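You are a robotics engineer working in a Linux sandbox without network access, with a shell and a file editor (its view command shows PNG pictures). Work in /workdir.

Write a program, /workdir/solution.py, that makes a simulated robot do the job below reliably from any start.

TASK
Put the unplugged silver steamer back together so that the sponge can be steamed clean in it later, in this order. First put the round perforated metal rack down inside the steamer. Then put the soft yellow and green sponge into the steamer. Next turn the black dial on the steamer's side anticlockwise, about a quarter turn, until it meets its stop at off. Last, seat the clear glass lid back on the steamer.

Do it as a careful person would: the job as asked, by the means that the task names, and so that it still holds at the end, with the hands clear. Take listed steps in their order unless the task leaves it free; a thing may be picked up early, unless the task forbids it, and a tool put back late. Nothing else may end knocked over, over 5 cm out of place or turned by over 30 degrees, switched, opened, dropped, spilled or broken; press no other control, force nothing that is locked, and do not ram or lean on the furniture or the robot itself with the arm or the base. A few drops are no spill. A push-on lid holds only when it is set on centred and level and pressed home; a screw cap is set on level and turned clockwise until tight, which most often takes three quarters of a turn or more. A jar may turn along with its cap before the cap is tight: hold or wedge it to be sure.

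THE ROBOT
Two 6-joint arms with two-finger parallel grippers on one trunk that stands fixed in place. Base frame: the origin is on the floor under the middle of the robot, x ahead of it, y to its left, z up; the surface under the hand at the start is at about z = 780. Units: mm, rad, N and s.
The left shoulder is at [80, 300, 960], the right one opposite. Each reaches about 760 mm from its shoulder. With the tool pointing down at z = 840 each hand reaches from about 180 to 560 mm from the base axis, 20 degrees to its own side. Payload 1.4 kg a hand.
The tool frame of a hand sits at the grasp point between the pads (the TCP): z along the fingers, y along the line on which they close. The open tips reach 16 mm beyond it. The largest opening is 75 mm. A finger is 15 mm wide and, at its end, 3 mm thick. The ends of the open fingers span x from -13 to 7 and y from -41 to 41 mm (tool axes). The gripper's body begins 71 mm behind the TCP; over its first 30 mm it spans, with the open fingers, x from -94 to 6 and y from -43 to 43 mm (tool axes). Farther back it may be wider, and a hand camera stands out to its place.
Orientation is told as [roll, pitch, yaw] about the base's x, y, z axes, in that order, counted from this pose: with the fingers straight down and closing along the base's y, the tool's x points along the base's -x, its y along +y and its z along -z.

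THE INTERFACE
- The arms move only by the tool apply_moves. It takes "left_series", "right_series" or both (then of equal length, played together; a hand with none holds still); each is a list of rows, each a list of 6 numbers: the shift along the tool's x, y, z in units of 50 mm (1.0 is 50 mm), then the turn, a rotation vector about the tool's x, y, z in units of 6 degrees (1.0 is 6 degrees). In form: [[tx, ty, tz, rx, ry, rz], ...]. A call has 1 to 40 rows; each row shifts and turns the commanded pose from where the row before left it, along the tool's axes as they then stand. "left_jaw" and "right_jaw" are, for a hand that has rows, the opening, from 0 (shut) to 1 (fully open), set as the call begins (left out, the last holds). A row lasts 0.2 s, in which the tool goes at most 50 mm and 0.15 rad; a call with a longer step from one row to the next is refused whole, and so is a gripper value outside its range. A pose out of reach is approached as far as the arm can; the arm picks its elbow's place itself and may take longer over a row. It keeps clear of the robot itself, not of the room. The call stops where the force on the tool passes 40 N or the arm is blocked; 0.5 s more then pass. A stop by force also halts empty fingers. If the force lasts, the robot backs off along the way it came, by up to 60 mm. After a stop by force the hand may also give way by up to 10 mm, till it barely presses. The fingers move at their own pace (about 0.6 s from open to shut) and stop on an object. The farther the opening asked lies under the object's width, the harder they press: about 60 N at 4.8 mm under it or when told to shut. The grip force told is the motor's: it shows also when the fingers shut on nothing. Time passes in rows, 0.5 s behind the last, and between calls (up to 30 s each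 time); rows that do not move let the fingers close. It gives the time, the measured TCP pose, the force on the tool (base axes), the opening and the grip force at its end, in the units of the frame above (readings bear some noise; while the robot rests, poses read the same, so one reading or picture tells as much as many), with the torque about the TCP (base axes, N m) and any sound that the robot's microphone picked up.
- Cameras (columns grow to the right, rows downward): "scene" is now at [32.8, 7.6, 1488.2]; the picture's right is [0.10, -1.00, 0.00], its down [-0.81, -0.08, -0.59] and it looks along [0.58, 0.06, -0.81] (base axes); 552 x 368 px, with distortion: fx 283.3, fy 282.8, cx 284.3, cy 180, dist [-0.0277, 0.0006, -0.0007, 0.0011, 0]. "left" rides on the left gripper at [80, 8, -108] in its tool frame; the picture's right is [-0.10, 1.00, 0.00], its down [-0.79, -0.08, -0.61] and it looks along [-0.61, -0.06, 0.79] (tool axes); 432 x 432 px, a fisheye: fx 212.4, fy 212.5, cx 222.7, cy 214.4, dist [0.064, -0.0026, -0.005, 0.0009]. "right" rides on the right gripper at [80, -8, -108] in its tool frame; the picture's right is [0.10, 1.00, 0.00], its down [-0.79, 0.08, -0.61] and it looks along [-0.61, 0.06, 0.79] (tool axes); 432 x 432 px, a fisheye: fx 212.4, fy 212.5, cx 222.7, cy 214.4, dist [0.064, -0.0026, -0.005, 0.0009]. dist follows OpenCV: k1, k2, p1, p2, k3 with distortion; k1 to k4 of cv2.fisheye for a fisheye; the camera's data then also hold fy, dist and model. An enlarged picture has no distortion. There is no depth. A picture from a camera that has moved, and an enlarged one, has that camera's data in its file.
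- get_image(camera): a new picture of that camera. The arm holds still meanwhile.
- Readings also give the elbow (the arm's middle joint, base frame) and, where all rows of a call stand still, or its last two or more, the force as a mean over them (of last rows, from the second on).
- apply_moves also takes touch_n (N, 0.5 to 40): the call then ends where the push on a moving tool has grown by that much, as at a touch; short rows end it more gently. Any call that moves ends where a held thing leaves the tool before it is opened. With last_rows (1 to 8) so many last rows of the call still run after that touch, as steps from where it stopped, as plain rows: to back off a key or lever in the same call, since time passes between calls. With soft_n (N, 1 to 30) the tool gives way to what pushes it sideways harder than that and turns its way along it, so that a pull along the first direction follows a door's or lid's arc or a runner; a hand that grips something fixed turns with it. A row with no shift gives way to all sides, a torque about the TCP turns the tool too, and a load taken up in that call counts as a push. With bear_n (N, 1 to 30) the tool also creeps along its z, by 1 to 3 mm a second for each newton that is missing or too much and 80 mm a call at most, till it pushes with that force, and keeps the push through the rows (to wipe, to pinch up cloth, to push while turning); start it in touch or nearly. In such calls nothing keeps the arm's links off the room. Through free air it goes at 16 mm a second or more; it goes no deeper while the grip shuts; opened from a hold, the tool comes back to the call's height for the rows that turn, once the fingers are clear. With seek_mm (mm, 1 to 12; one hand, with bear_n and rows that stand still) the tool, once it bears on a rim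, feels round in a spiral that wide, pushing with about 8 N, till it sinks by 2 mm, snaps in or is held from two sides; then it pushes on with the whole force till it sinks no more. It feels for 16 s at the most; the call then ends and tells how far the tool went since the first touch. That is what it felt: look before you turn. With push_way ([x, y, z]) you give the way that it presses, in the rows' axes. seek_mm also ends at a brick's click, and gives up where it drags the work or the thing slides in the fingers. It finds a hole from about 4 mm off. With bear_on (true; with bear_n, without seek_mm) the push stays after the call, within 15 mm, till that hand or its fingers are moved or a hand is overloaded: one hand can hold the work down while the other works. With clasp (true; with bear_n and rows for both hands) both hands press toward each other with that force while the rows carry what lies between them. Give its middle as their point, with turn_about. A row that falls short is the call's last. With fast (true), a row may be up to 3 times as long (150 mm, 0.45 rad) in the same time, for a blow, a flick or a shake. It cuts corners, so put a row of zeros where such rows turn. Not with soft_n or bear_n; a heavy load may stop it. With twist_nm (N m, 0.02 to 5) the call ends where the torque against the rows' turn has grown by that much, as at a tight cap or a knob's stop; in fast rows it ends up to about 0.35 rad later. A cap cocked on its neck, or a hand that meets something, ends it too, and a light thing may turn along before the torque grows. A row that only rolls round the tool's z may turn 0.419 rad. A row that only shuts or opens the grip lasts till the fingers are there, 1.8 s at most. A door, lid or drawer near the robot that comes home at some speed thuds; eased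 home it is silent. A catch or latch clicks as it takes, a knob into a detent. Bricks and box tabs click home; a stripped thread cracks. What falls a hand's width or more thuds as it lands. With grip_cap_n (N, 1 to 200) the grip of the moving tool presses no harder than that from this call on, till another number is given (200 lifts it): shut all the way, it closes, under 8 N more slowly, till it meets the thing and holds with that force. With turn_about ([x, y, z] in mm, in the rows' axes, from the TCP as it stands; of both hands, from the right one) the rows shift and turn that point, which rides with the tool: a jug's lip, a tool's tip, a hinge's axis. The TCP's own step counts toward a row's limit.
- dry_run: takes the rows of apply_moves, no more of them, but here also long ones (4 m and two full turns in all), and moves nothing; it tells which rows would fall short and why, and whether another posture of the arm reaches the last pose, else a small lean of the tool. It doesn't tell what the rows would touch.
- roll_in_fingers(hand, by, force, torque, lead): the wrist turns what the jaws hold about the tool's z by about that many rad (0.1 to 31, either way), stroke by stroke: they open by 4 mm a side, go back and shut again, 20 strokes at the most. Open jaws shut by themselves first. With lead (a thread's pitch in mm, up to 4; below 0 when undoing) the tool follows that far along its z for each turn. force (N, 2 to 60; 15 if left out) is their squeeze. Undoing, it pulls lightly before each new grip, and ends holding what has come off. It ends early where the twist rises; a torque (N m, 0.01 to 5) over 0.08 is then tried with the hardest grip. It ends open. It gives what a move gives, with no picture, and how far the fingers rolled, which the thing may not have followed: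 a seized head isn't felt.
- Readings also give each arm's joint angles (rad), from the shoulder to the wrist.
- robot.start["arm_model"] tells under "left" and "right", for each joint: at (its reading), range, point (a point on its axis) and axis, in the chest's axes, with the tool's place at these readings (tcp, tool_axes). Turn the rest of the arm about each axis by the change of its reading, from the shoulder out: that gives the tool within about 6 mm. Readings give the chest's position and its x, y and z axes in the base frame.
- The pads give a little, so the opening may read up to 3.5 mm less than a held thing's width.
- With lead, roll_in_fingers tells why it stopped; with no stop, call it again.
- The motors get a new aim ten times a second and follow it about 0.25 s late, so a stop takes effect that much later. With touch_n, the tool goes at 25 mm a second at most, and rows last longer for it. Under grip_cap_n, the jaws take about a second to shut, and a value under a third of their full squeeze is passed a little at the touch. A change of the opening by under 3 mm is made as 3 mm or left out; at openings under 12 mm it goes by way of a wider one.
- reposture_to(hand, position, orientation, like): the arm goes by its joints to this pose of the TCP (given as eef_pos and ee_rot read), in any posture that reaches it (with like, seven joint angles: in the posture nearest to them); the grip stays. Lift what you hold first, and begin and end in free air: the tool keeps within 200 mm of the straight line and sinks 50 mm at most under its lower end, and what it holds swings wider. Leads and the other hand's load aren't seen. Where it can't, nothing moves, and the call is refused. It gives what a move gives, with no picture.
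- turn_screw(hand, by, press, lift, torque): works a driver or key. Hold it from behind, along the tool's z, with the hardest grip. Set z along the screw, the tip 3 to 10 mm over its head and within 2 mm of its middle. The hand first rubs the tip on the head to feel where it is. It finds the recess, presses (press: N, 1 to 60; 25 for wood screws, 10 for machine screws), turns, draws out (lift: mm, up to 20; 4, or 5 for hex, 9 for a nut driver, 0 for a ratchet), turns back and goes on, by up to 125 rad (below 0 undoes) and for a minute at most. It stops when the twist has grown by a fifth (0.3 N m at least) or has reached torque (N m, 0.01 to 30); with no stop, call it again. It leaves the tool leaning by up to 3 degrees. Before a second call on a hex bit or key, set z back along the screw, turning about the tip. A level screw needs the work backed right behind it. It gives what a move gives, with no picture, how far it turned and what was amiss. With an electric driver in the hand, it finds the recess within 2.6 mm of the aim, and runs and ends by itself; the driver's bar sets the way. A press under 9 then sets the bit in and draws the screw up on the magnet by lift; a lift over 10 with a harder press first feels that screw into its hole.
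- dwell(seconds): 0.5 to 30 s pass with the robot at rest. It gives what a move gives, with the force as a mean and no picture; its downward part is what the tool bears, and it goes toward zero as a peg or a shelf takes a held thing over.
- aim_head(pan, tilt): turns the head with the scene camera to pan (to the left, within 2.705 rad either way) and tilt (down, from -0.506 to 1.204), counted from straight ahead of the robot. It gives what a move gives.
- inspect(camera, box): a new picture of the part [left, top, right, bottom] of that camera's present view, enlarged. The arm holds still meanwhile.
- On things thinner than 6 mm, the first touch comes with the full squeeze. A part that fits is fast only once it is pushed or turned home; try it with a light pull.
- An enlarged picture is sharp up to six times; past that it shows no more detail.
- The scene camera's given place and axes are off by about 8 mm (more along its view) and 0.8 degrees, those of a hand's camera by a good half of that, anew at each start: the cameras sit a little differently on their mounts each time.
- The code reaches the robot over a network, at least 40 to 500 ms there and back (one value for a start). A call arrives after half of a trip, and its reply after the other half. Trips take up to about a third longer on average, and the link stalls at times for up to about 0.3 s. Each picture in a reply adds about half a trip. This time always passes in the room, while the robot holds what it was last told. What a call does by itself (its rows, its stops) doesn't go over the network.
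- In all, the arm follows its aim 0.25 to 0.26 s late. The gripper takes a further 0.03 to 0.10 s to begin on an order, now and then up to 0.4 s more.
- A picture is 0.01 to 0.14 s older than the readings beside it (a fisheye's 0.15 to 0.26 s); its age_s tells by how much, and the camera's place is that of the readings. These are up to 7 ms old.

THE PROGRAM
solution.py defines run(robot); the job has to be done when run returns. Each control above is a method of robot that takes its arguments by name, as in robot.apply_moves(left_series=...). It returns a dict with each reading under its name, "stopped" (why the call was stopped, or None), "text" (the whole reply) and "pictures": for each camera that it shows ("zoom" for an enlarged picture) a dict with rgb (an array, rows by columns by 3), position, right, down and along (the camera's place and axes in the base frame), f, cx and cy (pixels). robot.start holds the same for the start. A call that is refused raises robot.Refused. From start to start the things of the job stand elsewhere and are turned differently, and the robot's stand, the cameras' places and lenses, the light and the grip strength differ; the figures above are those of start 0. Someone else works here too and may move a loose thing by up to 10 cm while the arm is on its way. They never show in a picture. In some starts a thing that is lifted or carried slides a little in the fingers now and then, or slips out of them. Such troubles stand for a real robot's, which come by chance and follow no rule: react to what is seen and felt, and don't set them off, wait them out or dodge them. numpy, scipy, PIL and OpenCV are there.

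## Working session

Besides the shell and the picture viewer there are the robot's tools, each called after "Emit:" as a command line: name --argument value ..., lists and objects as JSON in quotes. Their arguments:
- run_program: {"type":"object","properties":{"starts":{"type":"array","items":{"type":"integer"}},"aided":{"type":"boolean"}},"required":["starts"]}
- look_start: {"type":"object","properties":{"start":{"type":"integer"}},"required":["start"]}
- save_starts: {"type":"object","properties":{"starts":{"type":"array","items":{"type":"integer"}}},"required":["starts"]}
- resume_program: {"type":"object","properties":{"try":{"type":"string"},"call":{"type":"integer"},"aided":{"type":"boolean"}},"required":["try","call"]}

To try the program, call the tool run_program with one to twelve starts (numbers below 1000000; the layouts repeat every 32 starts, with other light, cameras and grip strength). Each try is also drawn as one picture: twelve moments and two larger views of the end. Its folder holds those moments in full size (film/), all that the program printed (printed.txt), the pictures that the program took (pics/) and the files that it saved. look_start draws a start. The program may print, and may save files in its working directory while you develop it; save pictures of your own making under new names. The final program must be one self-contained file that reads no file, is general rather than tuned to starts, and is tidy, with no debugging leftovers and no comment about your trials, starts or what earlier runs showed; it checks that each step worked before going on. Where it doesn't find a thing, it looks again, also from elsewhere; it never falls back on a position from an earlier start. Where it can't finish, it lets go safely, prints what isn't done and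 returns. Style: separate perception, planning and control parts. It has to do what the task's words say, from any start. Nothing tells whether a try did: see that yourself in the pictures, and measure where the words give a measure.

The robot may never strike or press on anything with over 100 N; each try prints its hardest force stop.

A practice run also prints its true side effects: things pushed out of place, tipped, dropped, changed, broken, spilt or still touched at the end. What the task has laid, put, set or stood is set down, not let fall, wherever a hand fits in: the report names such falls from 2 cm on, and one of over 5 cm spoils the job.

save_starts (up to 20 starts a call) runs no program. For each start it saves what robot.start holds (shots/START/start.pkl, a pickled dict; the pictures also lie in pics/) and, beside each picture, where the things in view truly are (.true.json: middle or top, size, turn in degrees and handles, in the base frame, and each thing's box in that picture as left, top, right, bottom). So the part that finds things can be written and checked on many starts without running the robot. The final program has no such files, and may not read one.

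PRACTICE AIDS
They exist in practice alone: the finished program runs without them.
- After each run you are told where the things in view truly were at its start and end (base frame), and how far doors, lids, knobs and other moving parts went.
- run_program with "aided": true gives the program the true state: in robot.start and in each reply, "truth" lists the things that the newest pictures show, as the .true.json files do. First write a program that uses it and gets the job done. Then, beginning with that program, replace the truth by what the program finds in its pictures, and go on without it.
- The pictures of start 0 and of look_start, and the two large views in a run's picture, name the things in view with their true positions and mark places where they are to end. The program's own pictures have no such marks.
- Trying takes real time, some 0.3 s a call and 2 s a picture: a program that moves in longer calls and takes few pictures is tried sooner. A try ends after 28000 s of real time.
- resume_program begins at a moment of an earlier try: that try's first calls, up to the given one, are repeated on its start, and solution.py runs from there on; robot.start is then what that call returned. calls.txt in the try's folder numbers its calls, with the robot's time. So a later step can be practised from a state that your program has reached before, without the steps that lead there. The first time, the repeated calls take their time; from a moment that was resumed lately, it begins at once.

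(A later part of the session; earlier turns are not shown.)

```bash
cd /workdir; cat src/c_steps.py; cat src/hooks.py src/x3.py; cat dev/sm.py
```

```text
OUT_OF_REACH = 40.0
RACK_STAND_OFF = 68.0


def held(hold, goal):
    """Turns a goal for a held thing's frames into one for the tool's."""
    return lambda T: goal(T @ hold)


def level_goal(point, stiffness=150.0):
    return lambda T: columns(origin(T) - point, stiffness * (axis(T, 2) - Z))


def plan_grasp(planner, goals, seeds, back, up):
    """Of several goals with their costs, the one that is best to reach and to leave.

    Returns its index, the grasp's posture and the posture that stands off from it.
    """
    plans = []
    for index, (goal, cost) in enumerate(goals):
        if plans and cost > min(plan[0] for plan in plans):
            continue
        q, misfit = planner.posture(goal, seeds)
        way, worst = planner.line(q, -back * axis(planner.arm.tool(q), 2) + up * Z)
        plans.append((cost + misfit + worst, misfit, index, q, way[-1]))
    _, misfit, *plan = min(plans, key=lambda plan: plan[0])
    if misfit > OUT_OF_REACH:
        raise Trouble('it is out of reach')
    return plan


def plan_steamer_place(arms, things):
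    """The nearest frame that the steamer can be carried to and where both arms reach down to its floor."""
    x, y = np.meshgrid(*[np.arange(-200.0, 201, 5)] * 2)
    shifts = np.c_[x.ravel(), y.ravel(), np.zeros(x.size)]
    way = moved(things['steamer'], np.multiply.outer(np.linspace(0, 1, 9), shifts))
    cost = norm(shifts) + sum(10 * np.maximum(arm.reach(way[-1]) - DEEP_REACH + 30, 0) for arm in arms)
    for name in things.keys() - {'steamer', 'dial'}:
        room = apart(way, things[name]) - RADIUS[name] - RADIUS['steamer']
        cost += 30 * np.maximum(np.minimum(room[0], 0) - room.min(0), 0)
    return way[-1, np.argmin(cost)]


def rim_goal(steamer, way, dip):
    """The fingers straddle the rim where it faces a way, and dip along it with the camera underneath."""
    point = origin(steamer) + way * (RIM_INNER + RIM_OUTER) / 2 - Z * 12
    return lambda T: columns(origin(T) - point, 120 * (axis(T, 1) - way * np.sign(way[1])),
                             40 * (axis(T, 2)[:, 2] + math.sin(dip)))


def plan_rim_approach(planner, steamer, far, way, seeds):
    """Postures that bring the open fingers down over the rim, dipping no more than they can at the carry's far end."""
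    q = planner.posture(rim_goal(moved(far, Z * 20), way, rad(50)), seeds)[0]
    dip = max(math.asin(-axis(planner.arm.tool(q), 2)[2]), rad(34))
    q, misfit = planner.posture(rim_goal(steamer, way, dip), seeds)
    if misfit > OUT_OF_REACH:
        raise Trouble("the steamer's rim is out of reach")
    return planner.line(q, Z * 35 - 70 * axis(planner.arm.tool(q), 2))[0][::-1] + [q]


def plan_set_down(planner, hold, spot, q):
    """Postures that lower a held thing, upright, till it bears lightly on a spot of the table."""
    goals = [held(hold, level_goal(spot + Z * lift)) for lift in (-4, 12, 30, 55, 80)]
    return planner.track(goals, planner.track([held(hold, level_goal(spot + Z * 80))], q)[0][0])[0][::-1]


def rack_hold(arm, leg, slant=rad(35)):
    """The rack in the fingers: a leg lies so far round from the pinch, its middle at a slant from the tool's z."""
    toward = np.array([math.sin(slant), 0, math.cos(slant)])
    x = np.array([math.sin(leg - slant), 0, -math.cos(leg - slant)])
    up = -arm.side * Y
    return frame(60 * toward, np.c_[x, np.cross(up, x), up])


def pinch_goal(rack, hold):
    """The fingers pinch the plate's edge, one above the other; they may dip where the hand needs room."""
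    target = rack @ np.linalg.inv(hold)
    return lambda T: columns(origin(T) - origin(target), 120 * (axis(T, 0) - axis(target, 0)),
                             30 * (axis(T, 2) - axis(target, 2) + 0.1 * Z))


def plan_rack_grasp(planner, rack):
    """Returns the rack's frame by the leg to grasp it near, its hold, and the grasp's posture."""
    choices = []
    for leg, cost in ((25, 0), (34, 2), (-35, 4), (43, 6), (-44, 8), (55, 16)):
        for turned in rack @ turns_about_z(2 * math.pi, 3):
            hold = rack_hold(planner.arm, rad(leg))
            aside = abs(wrap(azimuth(axis(turned @ np.linalg.inv(hold), 2)) - planner.arm.bearing(origin(rack))))
            choices += [(turned, hold, cost + 3 * aside)] * int(aside < rad(80))
    choices.sort(key=lambda choice: choice[2])
    seeds = planner.arm.seeds(origin(rack), 6, -planner.arm.side * math.pi / 2, 0.3)
    index, grasp, _ = plan_grasp(planner, [(pinch_goal(*c[:2]), c[2]) for c in choices], seeds, RACK_STAND_OFF, 0)
    return *choices[index][:2], grasp


def plan_rack_approach(planner, rack, hold, q):
    """Postures that slide the open fingers, level, from clear of the plate over its edge."""
    grasp = planner.posture(pinch_goal(rack, hold), q)[0]
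    return planner.line(grasp, -RACK_STAND_OFF * unit(axis(planner.arm.tool(grasp), 2) * [1, 1, 0]))[0][::-1] + [grasp]


def plan_entry(planner, goal, depth, seeds):
    """Postures that lower the load straight down by a depth to a goal in the steamer; and their misfit."""
    hold, steamer = planner.load[1], planner.things['steamer']
    q, misfit = planner.posture(held(hold, lambda T: columns(goal(T), np.maximum(apart(T, steamer) - 65, 0))), seeds)
    low = planner.arm.tool(q) @ hold

    def raised(lift):
        return held(hold, lambda T: columns((origin(T - low) - Z * lift) * [0.6, 0.6, 1],
                                            60 * (axis(T, 2) - axis(low, 2)), 8 * (axis(T, 0) - axis(low, 0))))

    return planner.track([raised(lift) for lift in range(20, depth + 1, 20)], q)[0][::-1] + [q], misfit


def plan_rack_entry(planner, seeds=None):
    """The rack goes in nearly on edge, as the hand holds it by its rim, and comes to stand on the steamer's floor."""
    rim = origin(planner.things['steamer'])

    def standing(R):
        lean = tilt(R)
        lowest = origin(R)[:, 2] - RACK_RADIUS * np.sin(np.minimum(lean, math.pi / 2))
        return columns(0.7 * (lowest - rim[2] + POT_DEPTH), 0.2 * (origin(R) - rim)[:, :2], 14 * (lean - rad(60)),
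                       57 * np.maximum(lean - rad(82), 0), 12 * (axis(R, 2)[:, 0] + 0.55))

    return plan_entry(planner, standing, 220, planner.arm.seeds(rim, 12, 0.0, 0.5) if seeds is None else seeds)


def plan_rack_press(planner, rack):
    """Postures that bring the shut fingertips in and press the rack's raised leg down; and how far they stay short."""
    rim, way = origin(planner.things['steamer']), unit(axis(rack, 0) * [1, 1, 0])
    plate = rim - Z * (POT_DEPTH - RACK_HEIGHT)

    def tip(T):
        return origin(T) + 15 * axis(T, 2)

    def pressed(T):
        out, aside, up = np.array([way, np.cross(Z, way), Z]) @ (tip(T) - plate).T
        return columns(0.05 * (out - 48), outside(out, 45, 66), 0.4 * aside, 0.3 * up,
                       200 * np.maximum(axis(T, 2)[:, 2] + 0.55, 0))

    q = planner.posture(pressed, planner.arm.seeds(rim, 16))[0]
    end = tip(planner.arm.tool(q))
    start = origin(rack) + axis(rack, 0) * ((end - rim) @ way) + Z * 15
    above = (start + rim) / 2 * [1, 1, 0] + Z * (rim[2] + 45)
    points = np.vstack([np.linspace(end, start, 5)[1:], np.linspace(start, above, 5)[1:]])
    path = planner.track([lambda T, point=point: (tip(T) - point) * [1, 1, 0.6] for point in points], q)[0]
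    return path[::-1] + [q], end[2] - plate[2]


def sponge_hold(dip):
    """The sponge in the fingers, taken near one end with the tool dipping so much; the rest extends under the camera."""
    return np.linalg.inv(frame([27, 0, 9], tool_axes(0.0, dip)))


def plan_sponge_entry(planner, seeds=None):
    """The sponge goes in as level as the hand can hold it there, till it bears lightly on the rack."""
    rim = origin(planner.things['steamer'])
    corners = np.array([[x, y, z] for x in (-1, 1) for y in (-1, 1) for z in (-1, 1)]) * SPONGE_HALF
    plate = rim[2] - POT_DEPTH + RACK_HEIGHT

    def lying(S):
        return columns(place(S, corners)[..., 2].min(1) - plate + 6, 0.15 * (origin(S) - rim)[:, :2],
                       8 * axis(S, 0)[:, 2], 30 * axis(S, 1)[:, 2], 80 * np.maximum(tilt(S) - rad(62), 0))

    return plan_entry(planner, lying, 180, planner.arm.seeds(rim, 8, 0.0, 0.4) if seeds is None else seeds)


def dial_goal(dial, turn, off=0.0):
    """The pads lie on the dial's bar as it stands after a turn; the fingers may lean within the bar's plane."""
    bar = dial @ spin(turn)
    tip = np.array([[7.0, 0, 15], [-7, 0, 15], [-24, 0, -8]])

    def goal(T):
        local = np.linalg.inv(bar) @ T
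        corners = place(local, tip)
        pad = corners[:, :2].mean(1) - 4 * axis(local, 2)
        across = axis(local, 1)
        return columns(0.5 * pad[:, 0], pad[:, 1], corners[..., 2].min(1) - 1 - off,
                       120 * across[:, 0], 45 * across[:, 2], 12 * (axis(local, 2) + Z),
                       60 * np.maximum(axis(local, 2)[:, 2] + 0.7, 0), 100 * np.maximum(axis(T, 2)[:, 2] + 0.17, 0))
    return goal


def plan_dial(planner, dial, start):
    """Postures that come in to the dial, those that turn it a little past its stop, and their worst misfit."""
    plans, end = [], DIAL_OFF + rad(12)
    for roll in (-math.pi / 2, math.pi / 2):
        seeds = planner.arm.seeds(origin(dial), 8, roll - start, 0.4)
        q = planner.posture(dial_goal(dial, start), seeds)[0]
        turning, misfit = planner.track([dial_goal(dial, turn) for turn in np.linspace(start, end, 11)], q)
        leaving, worst = planner.track([dial_goal(dial, start, off) for off in (10, 20, 30)], q)
        plans.append((leaving[::-1] + [q], turning, max(misfit, worst)))
    return min(plans, key=lambda plan: plan[2])


def knob_goal(lid, dip):
    """The fingers reach a little past the middle of the lid's knob, from any bearing, with the camera underneath."""
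    knob = origin(lid) + axis(lid, 2) * KNOB_HEIGHT
    return lambda T: columns(origin(T) - axis(T, 2) * [5, 5, 0] - knob, 150 * axis(T, 1)[:, 2],
                             90 * (axis(T, 2)[:, 2] + math.sin(dip)), 90 * (axis(T, 0)[:, 2] + math.cos(dip)))


def plan_lid_hover(planner, hold):
    """The posture that holds the lid level and high, as nearly over the steamer as the arm gets with reach to spare.

    Also returns its misfit.
    """
    above = origin(planner.things['steamer']) + Z * 140

    def high(lid):
        return columns((origin(lid) - above) * [0.2, 0.2, 1], 150 * (axis(lid, 2) - Z))

    q, misfit = planner.posture(held(hold, high), planner.arm.seeds(above, 6, 0.0, 0.4))
    return planner.line(q, -Z * 40)[0][-1], misfit


# ======== dev hooks ========
import pickle,time,sys
np.set_printoptions(precision=1,suppress=True,linewidth=220)
LOG=[];NAMES={'rack':'steaming rack','steamer':'food steamer','sponge':'sponge','dial':'food steamer heat dial','lid':'food steamer lid'}
TRUTH={};TAG=[''];OUT=[];N=[0];JOB=[None]
def say(*a):
    if not OUT: OUT.append(open('trace.txt','w'))
    print(*a,file=OUT[0],flush=True)
def caller(k=2,n=2):
    f=sys._getframe(k);o=[]
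    while f and len(o)<n:
        if f.f_code.co_name not in('call','follow','picture','hand_view','close_up','wrapped','<module>','enter','<genexpr>','<lambda>'): o.append(f.f_code.co_name)
        f=f.f_back
    return '<'.join(o)
def describe(T):
    R=T[:3,:3];z=R[:,2];az=math.atan2(z[1],z[0]);el=math.asin(np.clip(-z[2],-1,1));y=np.array([-math.sin(az),math.cos(az),0]);x=np.cross(y,z)
    return '%s%s'%(T[:3,3].round().astype(int),np.degrees([az,el,math.atan2(R[:,0]@y,R[:,0]@x)]).round().astype(int))
def thing(T): return '%s yaw %.0f tilt %.1f high %.0f'%(origin(T),np.degrees(azimuth(axis(T,0))),np.degrees(tilt(T)),np.degrees(azimuth(-axis(T,2))))
def truth_frame(name,t):
    c=np.array(t['centre'],float)
    if name=='sponge':
        k=np.array(t['corners'])[:,:2];e=k[1]-k[0];f=k[2]-k[1];yaw=azimuth(e if norm(e)>norm(f) else f)
    else: yaw=rad(t['yaw']+{'steamer':-90,'rack':17.2,'lid':0}[name])
    return frame([c[0],c[1],RESTING_Z[name]],rotation(Z*yaw))
def brief(t): return ' '.join('%s %s'%(k[0],v) for k,v in t.items() if k in('centre','yaw','tilt','now'))
_call=Link.call
def call(self,control,**a):
    N[0]+=1
    try: r=_call(self,control,**a)
    except Trouble as e: say('   !! refused',N[0],e);raise
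    now={n:t for t in r.get('truth',[]) for n in NAMES if NAMES[n]==t['name']}
    for n,t in now.items():
        if n not in TRUTH or brief(TRUTH[n])!=brief(t): say('      TRUE',n,brief(t))
    TRUTH.update(now)
    for t in r.get('truth',[]):
        if 'plug' in t['name'] and TRUTH.get('plug')!=brief(t): TRUTH['plug']=brief(t);say('      PLUG',brief(t))
    if r.get('pictures'):
        LOG.append(dict(n=N[0],tag=caller(1,3),control=control,args=a,truth=now,things=dict(JOB[0].things) if JOB[0] else {},readings={k:v for k,v in self.readings.items() if k not in('pictures','text','truth')}))
        pickle.dump(LOG,open('log.pkl','wb'))
    notes=[(k,v) for k,v in r.items() if k not in self.robot.start and not any(w in k for w in('so far','allow','mean','truth','taken','times;'))]
    if notes or r.get('stopped'): say('   !!',N[0],r.get('stopped'),notes)
    return r
Link.call=call
_follow=Hand.follow
def follow(self,path,*a,**k):
    try: _follow(self,path,*a,**k)
    finally:
        s,t=self.lag();say('  %d %s %s %s lag %s %.1f sag %s F %s op %.1f'%(N[0],self.name[0],caller(),describe(self.tool()),s.round().astype(int),np.degrees(norm(t)),np.degrees(self.sag).round().astype(int),np.round(self.read('force')).astype(int),self.read('opening')))
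Hand.follow=follow
_both=Job.shift_both
def shift_both(job,*a,**k):
    try: _both(job,*a,**k)
    finally:
        for self in job.hands:
            s,t=self.lag();say('  %d %s both %s lag %s %.0f V %.1f err %.0f Fz %.0f op %.1f'%(N[0],self.name[0],describe(self.tool()),s.round().astype(int),np.degrees(norm(t)),getattr(self,'burden',0),norm(origin(self.aim-self.reading())),self.read('force')[2],self.read('opening')))
Job.shift_both=shift_both
_set_jaw=Hand.set_jaw
def set_jaw(self,*a,**k):
    try: _set_jaw(self,*a,**k)
    finally: say('  %d %s jaw %s %s op %.1f'%(N[0],self.name[0],caller(),describe(self.tool()),self.read('opening')))
Hand.set_jaw=set_jaw
_print=print
def print(*a,**k):
    _print(*a,**k)
    if 'file' not in k: say('PRINT',*a)
_picture=Eyes.picture
def picture(self,*a,**k):
    v=_picture(self,*a,**k);LOG[-1]['camera']=v.camera;v.index=len(LOG)-1;pickle.dump(LOG,open('log.pkl','wb'));return v
Eyes.picture=picture
_measure=Shape.measure
def measure(self,view,guess,*a,**k):
    T,q=_measure(self,view,guess,*a,**k);name=[n for n in SHAPES if SHAPES[n] is self][0]
    if hasattr(view,'index'): LOG[view.index].setdefault('fits',[]).append((name,guess,T,q,a,k));pickle.dump(LOG,open('log.pkl','wb'))
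    if JOB[0]: say('    %d fit %s %s %.2f %s off %s %s'%(N[0],name,caller(2,2),q,thing(T),origin(T-guess).round(),np.degrees(turn_between(guess,T)).round()))
    return T,q
Shape.measure=measure
def traced(name,show):
    f=globals()[name]
    def wrapped(*a,**k):
        r=f(*a,**k)
        if JOB[0]: say('    %s'%name,show(r,*a))
        return r
    globals()[name]=wrapped
for n_,s_ in dict(legs_shown=lambda r,v,T:'%.2f yaw %.0f'%(r,np.degrees(azimuth(axis(T,0)))%120),mount_error=lambda r,*a:r,
    plan_rack_entry=lambda r,P,*a:'%.0f %s hold %s'%(r[1],thing(P.arm.tool(r[0][-1])@P.load[1]),origin(P.load[1])),plan_rack_press=lambda r,P,*a:'%.0f %s'%(r[1],describe(P.arm.tool(r[0][-1]))),
    plan_sponge_entry=lambda r,P,*a:'%.0f %s'%(r[1],thing(P.arm.tool(r[0][-1])@P.load[1])),plan_dial=lambda r,*a:'%.0f'%r[2],sponge_inside=lambda r,*a:'%.2f'%r,dial_turn=lambda r,*a:'%.2f turn %.0f'%(r[1],np.degrees(r[0]))).items():
    if n_ in globals(): traced(n_,s_)
traced('rack_inside',lambda r,v,S:'%.2f %s rel %s'%(r[1],thing(r[0]),origin(r[0])-30*axis(r[0],2)-origin(S)))
_attempt=attempt
def attempt(step,*a,**k):
    JOB[0]=step.__self__;say('=====',step.__name__)
    return _attempt(step,*a,**k)
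"""sm.py RUN : one-glance summary of each start from the traces"""
from lib import *
import re
for r in runs(sys.argv[1]):
    L=open(f'/workdir/runs/{r}/trace.txt').read().split('\n');last={};first={};step='';ev=[];tl=[]
    for l in L:
        if l.startswith('====='): step=l.split()[1]
        m=re.match(r'\s+TRUE (\w+) c (\[.*?\])(.*)',l)
        if m:
            c=np.array(eval(m[2]));rest=dict(zip(m[3].split()[::2],map(float,m[3].split()[1::2])));n=m[1];last[n]=(c,rest);first.setdefault(n,(c,rest))
        if l.startswith('PRINT'): ev.append(l[6:90])
        if '!!' in l and 'click' not in l: ev.append(re.sub(r'\s+',' ',l)[:110])
        m=re.match(r'\s+rack_inside (\S+) .* tilt (\S+)',l)
        if m: tl.append('%s/%.0f(%s)'%(m[1][1:],float(m[2]),'%.0f'%last['rack'][1]['t']))
    S=last['steamer'][0]
    def rel(n): return '%s %s t%s'%(n,(last[n][0]-S*[1,1,0]).astype(int).tolist(),last[n][1].get('t','')) if n in last else n+' ?'
    print(r[9:],'pot',first['steamer'][0][:2].astype(int),'moved %.0f'%np.linalg.norm(S-first['steamer'][0]),rel('rack'),*tl,rel('sponge'),'dial',last.get('dial',(0,{}))[1].get('n'),rel('lid'))
    for e in ev[:int(sys.argv[2]) if len(sys.argv)>2 else 8]: print('      ',e)
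```

Emit:
run_program --starts '[87,66,83,33,35,37,40,42]' --aided true

```text
start 87: the program ran to its end; ended at 890 s after 371 calls; force stops 0; side effects: steamer lid on the floor; steamer lid was dropped, not set down; picture: runs/029_start87/film.png
truly, at the start (base frame, mm): steaming rack middle [616.0, -226.0, 810.0], turned 169.0 degrees; food steamer middle [626.0, 26.0, 900.0], turned -91.0 degrees; sponge middle [374.0, -233.0, 796.0]; food steamer heat dial middle [511.0, 28.0, 832.0], turned to 120.0 degrees (shut 210.0, open 0.0); food steamer lid middle [416.0, 350.0, 811.0], turned -2.0 degrees; net mat middle [747.0, -492.0, 782.0], its own corners [[898.0, -630.0, 783.0], [901.0, -357.0, 781.0], [612.0, -339.0, 781.0], [593.0, -627.0, 782.0]], 100% lying open
truly, at the end (base frame, mm): steaming rack middle [605.0, 14.0, 865.0], turned -169.0 degrees; food steamer middle [604.0, 14.0, 900.0], turned -90.0 degrees; sponge middle [574.0, 10.0, 911.0]; food steamer heat dial middle [489.0, 15.0, 832.0], turned to 210.0 degrees (shut 210.0, open 0.0); food steamer lid middle [445.0, 663.0, 38.0], turned -134.0 degrees
truly, parts that move: food steamer heat dial turns from 210 (shut) to 0 (open) degrees: 120 at the start, 119 to 210 on the way, 210 at the end
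put_rack: a move fell short: stopped in row 5 (right hand): the held thing left the tool; the commanded pose is now the measured one
return_steamer: a move fell short: stopped in row 6 (left hand): the held thing left the tool; the commanded pose is now the measured one
put_lid: a move fell short: stopped in row 2 (left hand): the arm was blocked; the commanded pose is now the measured one
put_lid: a move fell short: stopped in row 4 (left hand): the arm was blocked; the commanded pose is now the measured one
put_lid: a move fell short: stopped in row 5 (left hand): the arm was blocked; the commanded pose is now the measured one
put_lid: the lid is not to be seen in the fingers
put_lid: a move fell short: stopped in row 15 (left hand): the held thing left the tool; the commanded pose is now the measured one
put_lid: the lid is not to be seen
Not done: seat the lid.

start 66: the program ran to its end; ended at 843 s after 335 calls; force stops 0; side effects: none; picture: runs/029_start66/film.png
truly, at the start (base frame, mm): steaming rack middle [653.0, -278.0, 810.0], turned -110.0 degrees; food steamer middle [648.0, -15.0, 900.0], turned -86.0 degrees; sponge middle [390.0, -214.0, 796.0]; food steamer heat dial middle [533.0, -23.0, 832.0], turned to 120.0 degrees (shut 210.0, open 0.0); food steamer lid middle [419.0, 298.0, 811.0], turned 168.0 degrees
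truly, at the end (base frame, mm): food steamer middle [619.0, -16.0, 900.0], turned -85.0 degrees; food steamer heat dial middle [504.0, -26.0, 832.0], turned to 209.9 degrees (shut 210.0, open 0.0); food steamer lid middle [618.0, -15.0, 1045.0], turned 112.0 degrees
truly, parts that move: food steamer heat dial turns from 210 (shut) to 0 (open) degrees: 120 at the start, 117.5 to 210 on the way, 209.9 at the end
put_rack: the right hand does not reach into the steamer
put_rack: the rack is not to be seen in the fingers
put_rack: the rack is not to be seen in the fingers
put_rack: the rack is not to be seen in the fingers
put_rack: the right hand does not reach into the steamer
return_steamer: the steamer is not back in its place
return_steamer: the steamer is not back in its place
return_steamer: a move fell short: stopped in row 5 (left hand): the arm was blocked; the commanded pose is now the measured one

start 83: the program ran to its end; ended at 560 s after 256 calls; force stops 0; side effects: none; picture: runs/029_start83/film.png
truly, at the start (base frame, mm): steaming rack middle [645.0, -337.0, 810.0], turned 6.0 degrees; food steamer middle [589.0, -69.0, 900.0], turned -75.0 degrees; sponge middle [474.0, -373.0, 796.0]; food steamer heat dial middle [477.0, -98.0, 832.0], turned to 120.0 degrees (shut 210.0, open 0.0); food steamer lid middle [398.0, 248.0, 811.0], turned -142.0 degrees
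truly, at the end (base frame, mm): food steamer middle [584.0, -76.0, 900.0], turned -79.0 degrees; food steamer heat dial middle [471.0, -98.0, 832.0], turned to 210.0 degrees (shut 210.0, open 0.0); food steamer lid middle [586.0, -76.0, 1045.0], turned 158.0 degrees
truly, parts that move: food steamer heat dial turns from 210 (shut) to 0 (open) degrees: 120 at the start, 116.9 to 210 on the way, 210 at the end
put_lid: a move fell short: stopped in row 4 (left hand): the arm was blocked; the commanded pose is now the measured one

start 33: the program ran to its end; ended at 375 s after 132 calls; force stops 0; side effects: none; picture: runs/029_start33/film.png
truly, at the start (base frame, mm): steaming rack middle [475.0, -319.0, 810.0], turned 173.0 degrees; food steamer middle [415.0, -40.0, 900.0], turned -8.0 degrees; sponge middle [307.0, -412.0, 796.0]; food steamer heat dial middle [399.0, -154.0, 832.0], turned to 120.0 degrees (shut 210.0, open 0.0); food steamer lid middle [475.0, 238.0, 811.0], turned 2.0 degrees; food steamer plug middle [723.0, -130.0, 801.0], turned 91.0 degrees; food steamer cord middle [617.0, -12.0, 788.0]; net mat middle [697.0, -592.0, 782.0], its own corners [[848.0, -730.0, 783.0], [851.0, -457.0, 781.0], [562.0, -439.0, 781.0], [543.0, -727.0, 782.0]], 100% lying open
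truly, at the end (base frame, mm): steaming rack middle [417.0, -42.0, 865.0], turned -77.0 degrees; food steamer middle [415.0, -40.0, 900.0], turned -8.0 degrees; sponge middle [312.0, -418.0, 796.0]; food steamer heat dial middle [399.0, -154.0, 832.0], turned to 120.0 degrees (shut 210.0, open 0.0); food steamer lid middle [475.0, 238.0, 811.0], turned 2.0 degrees
truly, parts that move: food steamer heat dial turns from 210 (shut) to 0 (open) degrees: 120 at the start, 120 to 120 on the way, 120 at the end
put_sponge: the right hand does not see the steamer where it was
put_sponge: the right hand does not see the steamer where it was
put_sponge: the right hand does not see the steamer where it was
put_sponge: the right hand does not see the steamer where it was
put_sponge: the right hand does not see the steamer where it was
put_sponge: the right hand does not see the steamer where it was
Not done: put the sponge in, put the steamer back, turn the dial off, seat the lid.

start 35: the program ran to its end; ended at 493 s after 177 calls; force stops 0; side effects: none; picture: runs/029_start35/film.png
truly, at the start (base frame, mm): steaming rack middle [512.0, -278.0, 810.0], turned -6.0 degrees; food steamer middle [503.0, 0.0, 900.0], turned -90.0 degrees; sponge middle [310.0, -330.0, 796.0]; food steamer heat dial middle [388.0, 0.0, 832.0], turned to 120.0 degrees (shut 210.0, open 0.0); food steamer lid middle [479.0, 284.0, 811.0], turned -105.0 degrees; net mat middle [647.0, -542.0, 782.0], its own corners [[798.0, -680.0, 783.0], [801.0, -407.0, 781.0], [512.0, -389.0, 781.0], [493.0, -677.0, 782.0]], 100% lying open; raw flower cracker middle [778.0, 220.0, 786.0]; raw flower cracker middle [759.0, 128.0, 786.0]; food steamer cord middle [715.0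, 27.0, 793.0]; net mat middle [713.0, -600.0, 784.0], its own corners [[866.0, -735.0, 783.0], [848.0, -448.0, 782.0], [574.0, -452.0, 782.0], [566.0, -738.0, 785.0]], 100% lying open
truly, at the end (base frame, mm): food steamer middle [503.0, 0.0, 900.0], turned -90.0 degrees; food steamer heat dial middle [388.0, 0.0, 832.0], turned to 209.5 degrees (shut 210.0, open 0.0); food steamer lid middle [506.0, 0.0, 1045.0], turned -168.0 degrees
truly, parts that move: food steamer heat dial turns from 210 (shut) to 0 (open) degrees: 120 at the start, 118.3 to 210 on the way, 209.5 at the end
put_lid: the fingers missed the lid

start 37: the program ran to its end; ended at 346 s after 153 calls; force stops 0; side effects: none; picture: runs/029_start37/film.png
truly, at the start (base frame, mm): steaming rack middle [626.0, -222.0, 810.0], turned -30.0 degrees; food steamer middle [489.0, 51.0, 900.0], turned -14.0 degrees; sponge middle [434.0, -249.0, 796.0]; food steamer heat dial middle [462.0, -61.0, 832.0], turned to 120.0 degrees (shut 210.0, open 0.0); food steamer lid middle [386.0, 353.0, 811.0], turned -156.0 degrees; food steamer cord middle [696.0, 100.0, 789.0]; net mat middle [747.0, -492.0, 782.0], its own corners [[898.0, -630.0, 783.0], [901.0, -357.0, 781.0], [612.0, -339.0, 781.0], [593.0, -627.0, 782.0]], 100% lying open
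truly, at the end (base frame, mm): food steamer middle [488.0, 50.0, 900.0], turned -15.0 degrees; food steamer heat dial middle [459.0, -62.0, 832.0], turned to 210.0 degrees (shut 210.0, open 0.0); food steamer lid middle [492.0, 49.0, 1045.0], turned -117.0 degrees
truly, parts that move: food steamer heat dial turns from 210 (shut) to 0 (open) degrees: 120 at the start, 120 to 210 on the way, 210 at the end

start 40: the program ran to its end; ended at 350 s after 158 calls; force stops 0; side effects: none; picture: runs/029_start40/film.png
truly, at the start (base frame, mm): steaming rack middle [575.0, -337.0, 810.0], turned 82.0 degrees; food steamer middle [468.0, -57.0, 900.0], turned -91.0 degrees; sponge middle [418.0, -398.0, 796.0]; food steamer heat dial middle [353.0, -56.0, 832.0], turned to 120.0 degrees (shut 210.0, open 0.0); food steamer lid middle [408.0, 250.0, 811.0], turned 0.0 degrees; net mat middle [697.0, -592.0, 782.0], its own corners [[848.0, -730.0, 783.0], [851.0, -457.0, 781.0], [562.0, -439.0, 781.0], [543.0, -727.0, 782.0]], 100% lying open
truly, at the end (base frame, mm): food steamer middle [468.0, -56.0, 900.0], turned -92.0 degrees; food steamer heat dial middle [353.0, -53.0, 832.0], turned to 210.0 degrees (shut 210.0, open 0.0); food steamer lid middle [469.0, -56.0, 1045.0], turned -72.0 degrees
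truly, parts that move: food steamer heat dial turns from 210 (shut) to 0 (open) degrees: 120 at the start, 120 to 210 on the way, 210 at the end

start 42: the program ran to its end; ended at 333 s after 161 calls; force stops 0; side effects: none; picture: runs/029_start42/film.png
truly, at the start (base frame, mm): steaming rack middle [620.0, -304.0, 810.0], turned 92.0 degrees; food steamer middle [526.0, -24.0, 900.0], turned -19.0 degrees; sponge middle [333.0, -280.0, 796.0]; food steamer heat dial middle [489.0, -133.0, 832.0], turned to 120.0 degrees (shut 210.0, open 0.0); food steamer lid middle [443.0, 293.0, 811.0], turned 114.0 degrees; food steamer cord middle [729.0, 53.0, 792.0]; net mat middle [747.0, -542.0, 782.0], its own corners [[898.0, -680.0, 783.0], [901.0, -407.0, 781.0], [612.0, -389.0, 781.0], [593.0, -677.0, 782.0]], 100% lying open; food steamer plug middle [771.0, -80.0, 801.0], turned 90.0 degrees
truly, at the end (base frame, mm): food steamer middle [526.0, -24.0, 900.0], turned -19.0 degrees; food steamer heat dial middle [489.0, -133.0, 832.0], turned to 210.0 degrees (shut 210.0, open 0.0); food steamer lid middle [526.0, -22.0, 1045.0], turned 48.0 degrees
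truly, parts that move: food steamer heat dial turns from 210 (shut) to 0 (open) degrees: 120 at the start, 118.4 to 210 on the way, 210 at the end
```

```bash
cd /workdir/dev; python sm.py 029 12; cat tr.sh sl.sh; cat sv.py
```

```text
33 pot [415 -40] moved 0 rack [2, -2, 865] t0.0 .54/45(45) .54/45(45) .85/0(0) sponge [-103, -378, 796] t dial 120.0 lid [60, 278, 811] t0.0
       put_sponge: the right hand does not see the steamer where it was
       put_sponge: the right hand does not see the steamer where it was
       put_sponge: the right hand does not see the steamer where it was
       put_sponge: the right hand does not see the steamer where it was
       put_sponge: the right hand does not see the steamer where it was
       put_sponge: the right hand does not see the steamer where it was
       Not done: put the sponge in, put the steamer back, turn the dial off, seat the lid.
35 pot [503   0] moved 0 rack [0, 2, 865] t0.0 .60/56(56) .90/1(0) sponge [-12, -17, 911] t dial 209.5 lid [3, 0, 1045] t0.0
       put_lid: the fingers missed the lid
37 pot [489  51] moved 1 rack [2, -2, 865] t0.0 .61/44(45) .93/3(0) sponge [-18, -12, 911] t dial 210.0 lid [4, -1, 1045] t0.0
40 pot [468 -57] moved 1 rack [3, -1, 865] t0.0 .66/45(45) .71/42(45) .94/2(0) sponge [-19, 3, 911] t dial 210.0 lid [1, 0, 1045] t0.0
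42 pot [526 -24] moved 0 rack [0, -2, 865] t0.0 .65/45(45) .89/1(0) sponge [-9, -13, 911] t dial 210.0 lid [0, 2, 1045] t0.0
66 pot [648 -15] moved 29 rack [-1, -1, 865] t0.0 .66/55(56) .81/6(5) sponge [-27, -9, 911] t dial 209.9 lid [-1, 1, 1045] t0.0
       put_rack: the right hand does not reach into the steamer
       put_rack: the rack is not to be seen in the fingers
       put_rack: the rack is not to be seen in the fingers
       put_rack: the rack is not to be seen in the fingers
       put_rack: the right hand does not reach into the steamer
       return_steamer: the steamer is not back in its place
       return_steamer: the steamer is not back in its place
        !! 237 stopped in row 5 (left hand): the arm was blocked; the commanded pose is now the measured one [('stopp
       return_steamer: a move fell short: stopped in row 5 (left hand): the arm was blocked
83 pot [589 -69] moved 9 rack [1, -1, 865] t0.0 .85/45(45) .84/44(45) .93/2(0) sponge [-17, -8, 911] t dial 210.0 lid [2, 0, 1045] t0.0
        !! 189 stopped in row 3 (left hand): the held thing left the tool; the commanded pose is now the measured one
        !! 222 stopped in row 4 (left hand): the arm was blocked; the commanded pose is now the measured one [('stopp
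       put_lid: a move fell short: stopped in row 4 (left hand): the arm was blocked; the c
87 pot [626  26] moved 25 rack [1, 0, 865] t0.0 .81/46(45) .80/44(45) .93/1(0) sponge [-30, -4, 911] t dial 210.0 lid [-159, 649, 38] t145.0
        !! 37 stopped in row 5 (right hand): the held thing left the tool; the commanded pose is now the measured one
       put_rack: a move fell short: stopped in row 5 (right hand): the held thing left the 
        !! 193 stopped in row 6 (left hand): the held thing left the tool; the commanded pose is now the measured one
       return_steamer: a move fell short: stopped in row 6 (left hand): the held thing left
        !! 282 stopped in row 2 (left hand): the arm was blocked; the commanded pose is now the measured one [('stopp
       put_lid: a move fell short: stopped in row 2 (left hand): the arm was blocked; the c
        !! 299 stopped in row 4 (left hand): the arm was blocked; the commanded pose is now the measured one [('stopp
       put_lid: a move fell short: stopped in row 4 (left hand): the arm was blocked; the c
        !! 318 stopped in row 5 (left hand): the arm was blocked; the commanded pose is now the measured one [('stopp
       put_lid: a move fell short: stopped in row 5 (left hand): the arm was blocked; the c
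       put_lid: the lid is not to be seen in the fingers
        !! 349 stopped in row 15 (left hand): the held thing left the tool; the commanded pose is now the measured on
#!/bin/sh
# tr.sh RUN START STEP : part of a trace
awk -v s="$3" '/^=====/{p=($2==s)} p' /workdir/runs/$1_start$2/trace.txt | sed 's/  */ /g; s/\[ /[/g; s/\.0\([],]\)/\1/g' | cut -c1-150
sed 's/  */ /g; s/\[ /[/g; s/\.0\([],]\)/\1/g' /workdir/runs/$1_start$2/trace.txt | cut -c1-120 | sed -n '/^shift/,$p' | grep -E "both|PLUG|TRUE steamer|jaw grip|=====|^shift|^moved|!!" | head -${3:-60}
"""sv.py RUN(prefix or full) TAGSUBSTR [cols size] : show pictures with fits"""
from lib import *
globals().update(load('a_base.py','b_see.py','b_things.py'))
o=[]
for r in [x for p in sys.argv[1].split(',') for x in ([p] if 'start' in p else runs(p))]:
    for e,c in pics(r):
        if not any((t[1:]==str(e['n']) if t[0]=='#' else (t.rstrip('!') in e['tag'] and (t[-1]!='!' or e['control']=='inspect'))) for t in sys.argv[2].split(',')): continue
        v=View(c);v.camera=e['camera'];im=cv2.resize(gam(c['rgb'],.6),None,fx=2,fy=2,interpolation=cv2.INTER_CUBIC)
        for f in e.get("fits",[])[:1]: draw(v,f[2],SHAPES[f[0]].fine,im=im)
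        o.append(('%s #%d %s'%(r[4:],e['n'],e['tag'][:30]),im))
sheet(o,*map(int,sys.argv[3:] or(4,420)));print(len(o))
```

```bash
cd /workdir/runs/029_start87; awk '/===== put_lid/,0' trace.txt | cut -c1-200 | head -120
```

```text
===== put_lid
    257 fit lid measure<find 0.59 [419.6 344.6 778.1] yaw -3 tilt 0.4 high 59 off [-0. -3. -2.] [ 0. -0. -3.]
    259 fit steamer measure<find 0.55 [ 601.6    6.7 1021.2] yaw 179 tilt 0.5 high 90 off [2. 1. 1.] [  0.   0. -91.]
  260 l go<pick_lid [379 329 886][20 26  0] lag [ 0  0 -4] 0.7 sag [0 0 0 0 0 0] F [0 1 4] op 69.9
    262 fit lid measure<shifted 0.12 [468.8 359.1 763. ] yaw 16 tilt 2.6 high -131 off [-11.   2. -17.] [-2.  2. 19.]
    263 fit lid sight<pick_lid 0.25 [412.6 348.1 805. ] yaw -8 tilt 2.5 high -15 off [-7.  4. 25.] [-1. -2. -5.]
  264 l pick_lid<put_lid [387 328 867][25 27  0] lag [0 1 0] 0.3 sag [0 0 0 0 0 0] F [ 0  2 -3] op 69.9
    265 fit lid sight<pick_lid 0.26 [419.7 343.5 780.6] yaw -13 tilt 0.2 high -123 off [ 0. -1.  1.] [ -0.   0. -10.]
  266 l pick_lid<put_lid [422 346 838][31 28  0] lag [1 0 0] 0.3 sag [0 0 0 0 0 0] F [-2 -1  1] op 69.9
      TRUE lid c [417.0, 348.0, 811.0] y -2.0 t 0
  267 l jaw grip<pick_lid [422 348 838][32 28  1] op 42.9
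      TRUE lid c [398.0, 346.0, 832.0] y -3.0 t 4
  268 l lift<pick_lid [407 345 860][32 32  3] lag [16  2 22] 5.6 sag [0 0 0 0 0 0] F [ 1  0 -7] op 42.9
      TRUE lid c [413.0, 347.0, 884.0] y -3.0 t 1
  269 l lift<pick_lid [419 346 913][30 28  1] lag [4 1 3] 1.4 sag [ 0 -2 -1 -2  0  0] F [ 2 -1 -8] op 42.9
      TRUE lid c [415.0, 351.0, 1124.0] y -2.0 t 3
  270 l seat_lid<put_lid [ 411  351 1178][30 24 -2] lag [ 2 -1  1] 0.7 sag [ 0 -1 -2 -3  0  0] F [-2 -1 -8] op 42.9
      TRUE lid c [540.0, 65.0, 1120.0] y -63.0 t 1
  271 l go<seat_lid [ 538   49 1172][-27  28   1] lag [ 0 -5  3] 1.6 sag [ 0 -1 -2 -3  0  0] F [-1  1 -4] op 42.6
      TRUE lid c [542.0, 58.0, 1123.0] y -64.0 t 1
  273 l settle<seat_lid [ 539   42 1176][-28  27   1] lag [-1  2 -1] 0.3 sag [ 0 -1 -2 -4  0  0] F [ 6 -3  1] op 42.6
      TRUE lid c [542.0, 57.0, 1123.0] y -64.0 t 1
    274 fit held lid measure<weigh 0.39 [ 545.3   48.3 1083. ] yaw -72 tilt 2.7 high -111 off [ 10.   7. -35.] [-2.  1. -9.]
      TRUE lid c [592.0, 17.0, 1089.0] y -68.0 t 3
  275 l bring_to<seat_lid [ 596    1 1128][-31  25   3] lag [-3  3  2] 0.4 sag [ 0 -1 -2 -4  0  0] F [-1  1 -6] op 42.6
    276 fit held lid measure<weigh 0.43 [ 588.3    9.  1057.1] yaw -69 tilt 2.4 high -23 off [-13.   4.   3.] [1. 0. 7.]
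      TRUE lid c [604.0, 12.0, 1062.0] y -69.0 t 1
  277 l bring_to<seat_lid [ 598    2 1104][-31  26   3] lag [-2  1  1] 0.2 sag [ 0 -1 -2 -4  0  0] F [-5  2 -7] op 42.6
    278 fit held lid measure<weigh 0.45 [ 601.4    3.6 1028.8] yaw -69 tilt 1.4 high -21 off [-0. -3. -1.] [ 0. -0.  0.]
      TRUE lid c [605.0, 15.0, 1055.0] y -68.0 t 1
  279 l bring_to<seat_lid [ 600    2 1096][-31  27   3] lag [-3  0  3] 0.5 sag [ 0 -1 -2 -4  0  0] F [-13   6 -12] op 42.6
      TRUE lid c [604.0, 16.0, 1047.0] y -68.0 t 1
  280 l settle<seat_lid [ 599    2 1088][-31  28   2] lag [-1  1 11] 1.7 sag [ 0 -2 -2 -4  0  0] F [ 9 -5  0] op 42.6
      TRUE lid c [604.0, 16.0, 1057.0] y -68.0 t 0
  281 l settle<seat_lid [ 597    1 1100][-31  27   3] lag [ 1  2 -1] 0.4 sag [ 0 -2 -2 -4  0  0] F [ -9   5 -12] op 42.6
      TRUE lid c [601.0, 17.0, 1049.0] y -68.0 t 2
   !! 282 stopped in row 2 (left hand): the arm was blocked; the commanded pose is now the measured one [('stopped in row 2 (left hand)', 'the arm was blocked; the commanded pose is now the measured o
  282 l settle<seat_lid [ 596    3 1087][-31  29   2] lag [0 0 0] 0.0 sag [0 0 0 0 0 0] F [-5  2 -4] op 42.6
PRINT put_lid: a move fell short: stopped in row 2 (left hand): the arm was blocked; the commanded pose is now the measured one
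      TRUE lid c [531.0, 64.0, 1090.0] y -65.0 t 6
  283 l leave<rest [ 525   53 1125][-27  33   1] lag [ 5 -5 34] 5.7 sag [0 0 0 0 0 0] F [10 -6  4] op 42.6
      TRUE lid c [243.0, 577.0, 956.0] y 20.0 t 37
  284 l go<rest [235 621 990][60 62 -3] lag [-1  5 20] 2.6 sag [0 0 0 0 0 0] F [ 1  2 -4] op 42.6
      TRUE lid c [239.0, 578.0, 961.0] y 20.0 t 37
    287 fit steamer measure<find 0.55 [ 601.7    6.6 1021.1] yaw 179 tilt 0.4 high 93 off [2. 1. 1.] [  0.   0. -91.]
      TRUE lid c [240.0, 589.0, 1147.0] y 23.0 t 25
  288 l seat_lid<put_lid [ 232  624 1190][62 51  0] lag [ 1  2 10] 2.4 sag [0 0 0 0 0 0] F [-1 -1 -8] op 42.6
      TRUE lid c [240.0, 591.0, 1158.0] y 24.0 t 22
  289 l settle<seat_lid [ 233  624 1204][62 48  0] lag [ 0  2 -4] 0.3 sag [ 0 -1 -1 -1  0  0] F [2 7 6] op 42.6
      TRUE lid c [521.0, 61.0, 1117.0] y -71.0 t 3
  290 l go<seat_lid [ 520   43 1168][-31  30   3] lag [ 4  0 23] 4.5 sag [ 0 -1 -1 -1  0  0] F [-2  1 -6] op 42.1
    292 fit steamer measure<shifted 0.24 [ 589.3   63.5 1044.6] yaw 25 tilt 2.9 high 143 off [-8.  9. 25.] [  -3.    3. -154.]
      TRUE lid c [527.0, 58.0, 1136.0] y -71.0 t 1
  293 l settle<seat_lid [ 525   42 1191][-31  26   3] lag [0 0 0] 0.6 sag [ 0 -1 -2 -3  0  0] F [ 6 -4  1] op 42.1
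    294 fit held lid measure<weigh 0.45 [ 523.4   51.2 1104.3] yaw -72 tilt 0.9 high -11 off [ -5.   4. -12.] [-0. -0. -3.]
      TRUE lid c [600.0, 22.0, 1087.0] y -71.0 t 4
  295 l bring_to<seat_lid [ 594    6 1133][-31  24   3] lag [-1 -1 -3] 0.4 sag [ 0 -1 -2 -3  0  0] F [-11   6 -12] op 42.1
    296 fit held lid measure<weigh 0.39 [ 597.1   13.  1055.1] yaw -73 tilt 3.2 high -27 off [-3.  4. -4.] [ 0.  0. -1.]
      TRUE lid c [604.0, 16.0, 1060.0] y -72.0 t 1
  297 l bring_to<seat_lid [ 596    4 1101][-32  26   3] lag [0 0 4] 0.6 sag [ 0 -1 -2 -3  0  0] F [-5  4 -8] op 42.1
    298 fit held lid measure<weigh 0.44 [ 599.7    8.3 1027.8] yaw -72 tilt 0.8 high -14 off [-0.  0.  1.] [0. 0. 1.]
      TRUE dial c [489.0, 15.0, 832.0] n 209.7
      TRUE lid c [598.0, 19.0, 1050.0] y -72.0 t 2
   !! 299 stopped in row 4 (left hand): the arm was blocked; the commanded pose is now the measured one [('stopped in row 4 (left hand)', 'the arm was blocked; the commanded pose is now the measured o
  299 l bring_to<seat_lid [ 594    6 1089][-32  29   3] lag [ 0  0 -1] 0.1 sag [0 0 0 0 0 0] F [ 0  0 -1] op 42.4
PRINT put_lid: a move fell short: stopped in row 4 (left hand): the arm was blocked; the commanded pose is now the measured one
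      TRUE lid c [519.0, 62.0, 1106.0] y -71.0 t 5
  300 l leave<rest [ 512   53 1143][-31  31   3] lag [ 4 -3 33] 5.3 sag [0 0 0 0 0 0] F [ 8 -6  2] op 42.1
      TRUE lid c [245.0, 575.0, 950.0] y 17.0 t 37
  301 l go<rest [238 620 983][59 62 -4] lag [-4  7 27] 3.1 sag [0 0 0 0 0 0] F [ 2  5 -3] op 42.1
      TRUE lid c [239.0, 578.0, 961.0] y 18.0 t 37
      TRUE lid c [238.0, 578.0, 962.0] y 18.0 t 37
      TRUE lid c [239.0, 578.0, 962.0] y 18.0 t 37
    304 fit steamer measure<find 0.56 [ 601.9    6.6 1021. ] yaw 179 tilt 0.4 high 89 off [2. 1. 1.] [  0.   0. -91.]
      TRUE lid c [241.0, 589.0, 1149.0] y 21.0 t 25
  305 l seat_lid<put_lid [ 234  626 1192][62 50  0] lag [0 0 9] 2.1 sag [0 0 0 0 0 0] F [ 0 -2 -8] op 42.1
      TRUE lid c [240.0, 589.0, 1153.0] y 21.0 t 24
  306 l settle<seat_lid [ 232  624 1198][62 49  0] lag [1 2 3] 1.0 sag [ 0 -1 -1 -1  0  0] F [2 4 2] op 42.1
      TRUE lid c [520.0, 65.0, 1116.0] y -71.0 t 4
  307 l go<seat_lid [ 520   46 1166][-31  31   3] lag [ 4 -3 25] 5.3 sag [ 0 -1 -1 -1  0  0] F [ 2 -1 -1] op 42.1
      TRUE lid c [520.0, 64.0, 1116.0] y -71.0 t 4
      TRUE lid c [520.0, 64.0, 1115.0] y -71.0 t 4
    309 fit steamer measure<shifted 0.23 [ 587.6   67.3 1042.9] yaw -155 tilt 4.3 high 139 off [-6.  9. 23.] [ 4.  3. 26.]
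      TRUE lid c [527.0, 58.0, 1135.0] y -71.0 t 1
  310 l settle<seat_lid [ 524   40 1189][-31  27   3] lag [1 2 2] 0.9 sag [ 0 -1 -2 -3  0  0] F [ 7 -4  0] op 42.1
    311 fit held lid measure<weigh 0.43 [ 523.4   51.2 1102.7] yaw -73 tilt 0.5 high 91 off [ -4.   6. -12.] [ 0.  0. -2.]
      TRUE lid c [598.0, 16.0, 1087.0] y -71.0 t 3
  312 l bring_to<seat_lid [ 592    3 1133][-32  24   3] lag [ 1  3 -2] 0.3 sag [ 0 -1 -2 -3  0  0] F [-7  4 -9] op 42.1
    313 fit held lid measure<weigh 0.42 [ 595.3    7.2 1054.2] yaw -72 tilt 2.7 high -31 off [-3.  2. -4.] [0. 0. 1.]
      TRUE lid c [601.0, 13.0, 1067.0] y -71.0 t 1
  314 l bring_to<seat_lid [ 594    2 1107][-32  26   3] lag [ 3  2 -2] 0.3 sag [ 0 -1 -2 -3  0  0] F [-10   6 -10] op 42.1
    315 fit held lid measure<weigh 0.45 [ 597.3    5.5 1034.4] yaw -72 tilt 0.8 high -28 off [-1.  0.  2.] [ 0. -0.  1.]
      TRUE lid c [604.0, 12.0, 1060.0] y -71.0 t 1
  316 l bring_to<seat_lid [ 597    1 1102][-32  26   2] lag [ 2  2 -2] 0.3 sag [ 0 -1 -2 -3  0  0] F [-12   6 -10] op 42.1
      TRUE lid c [604.0, 13.0, 1057.0] y -71.0 t 0
  317 l settle<seat_lid [ 598    4 1099][-32  26   2] lag [ 0 -1  1] 0.4 sag [ 0 -1 -2 -3  0  0] F [-10   5 -10] op 42.1
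      TRUE lid c [606.0, 13.0, 1049.0] y -71.0 t 2
   !! 318 stopped in row 5 (left hand): the arm was blocked; the commanded pose is now the measured one [('stopped in row 5 (left hand)', 'the arm was blocked; the commanded pose is now the measured o
  318 l bring_to<seat_lid [ 599    3 1088][-32  27   2] lag [ 0  0 -1] 0.1 sag [0 0 0 0 0 0] F [-3  1 -2] op 42.1
PRINT put_lid: a move fell short: stopped in row 5 (left hand): the arm was blocked; the commanded pose is now the measured one
      TRUE dial c [489.0, 15.0, 832.0] n 209.8
      TRUE lid c [520.0, 61.0, 1100.0] y -71.0 t 5
  319 l leave<rest [ 512   55 1136][-31  33   3] lag [ 4 -4 40] 7.0 sag [0 0 0 0 0 0] F [ 8 -5  2] op 42.1
      TRUE lid c [237.0, 574.0, 957.0] y 21.0 t 16
  320 l go<rest [232 623 995][62 62  0] lag [ 1  4 15] 2.4 sag [0 0 0 0 0 0] F [ 2  0 -4] op 39.8
      TRUE lid c [236.0, 573.0, 958.0] y 21.0 t 16
    323 fit steamer measure<find 0.54 [ 602.1    6.6 1020.8] yaw 179 tilt 0.5 high 88 off [2. 1. 1.] [  0.   0. -91.]
      TRUE lid c [238.0, 585.0, 1142.0] y 22.0 t 4
  324 l seat_lid<put_lid [ 232  624 1190][62 51  0] lag [ 1  1 11] 2.7 sag [0 0 0 0 0 0] F [1 4 2] op 39.8
      TRUE lid c [236.0, 586.0, 1155.0] y 22.0 t 2
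  325 l settle<seat_lid [ 231  623 1205][62 48  0] lag [ 2  3 -4] 0.3 sag [ 0 -1 -1 -1  0  0] F [3 5 4] op 39.8
      TRUE lid c [523.0, 63.0, 1107.0] y -71.0 t 17
  326 l go<seat_lid [ 525   43 1164][-31  31   3] lag [ 2 -1 27] 5.2 sag [ 0 -1 -1 -1  0  0] F [ 3 -1 -1] op 38.7
    328 fit steamer measure<shifted 0.14 [ 568.5   63.4 1023.9] yaw -154 tilt 1.1 high 145 off [2. 5. 4.] [ 1.  1. 27.]
      TRUE lid c [527.0, 58.0, 1134.0] y -73.0 t 22
  329 l settle<seat_lid [ 525   41 1195][-31  26   3] lag [ 2  0 -4] 0.5 sag [ 0 -2 -2 -3  0  0] F [ -3   2 -10] op 38.7
    330 fit held lid measure<weigh 0.33 [ 525.2   48.5 1108.4] yaw -54 tilt 16.1 high -22 off [ -4.   4. -12.] [ -8. -13.  18.]
      TRUE lid c [587.0, 28.0, 1081.0] y -69.0 t 21
  331 l bring_to<seat_lid [ 587   14 1133][-29  26   0] lag [  2  -3 -12] 1.2 sag [ 0 -2 -2 -3  0  0] F [-11   6 -11] op 38.7
      TRUE lid c [589.0, 27.0, 1077.0] y -68.0 t 19
```

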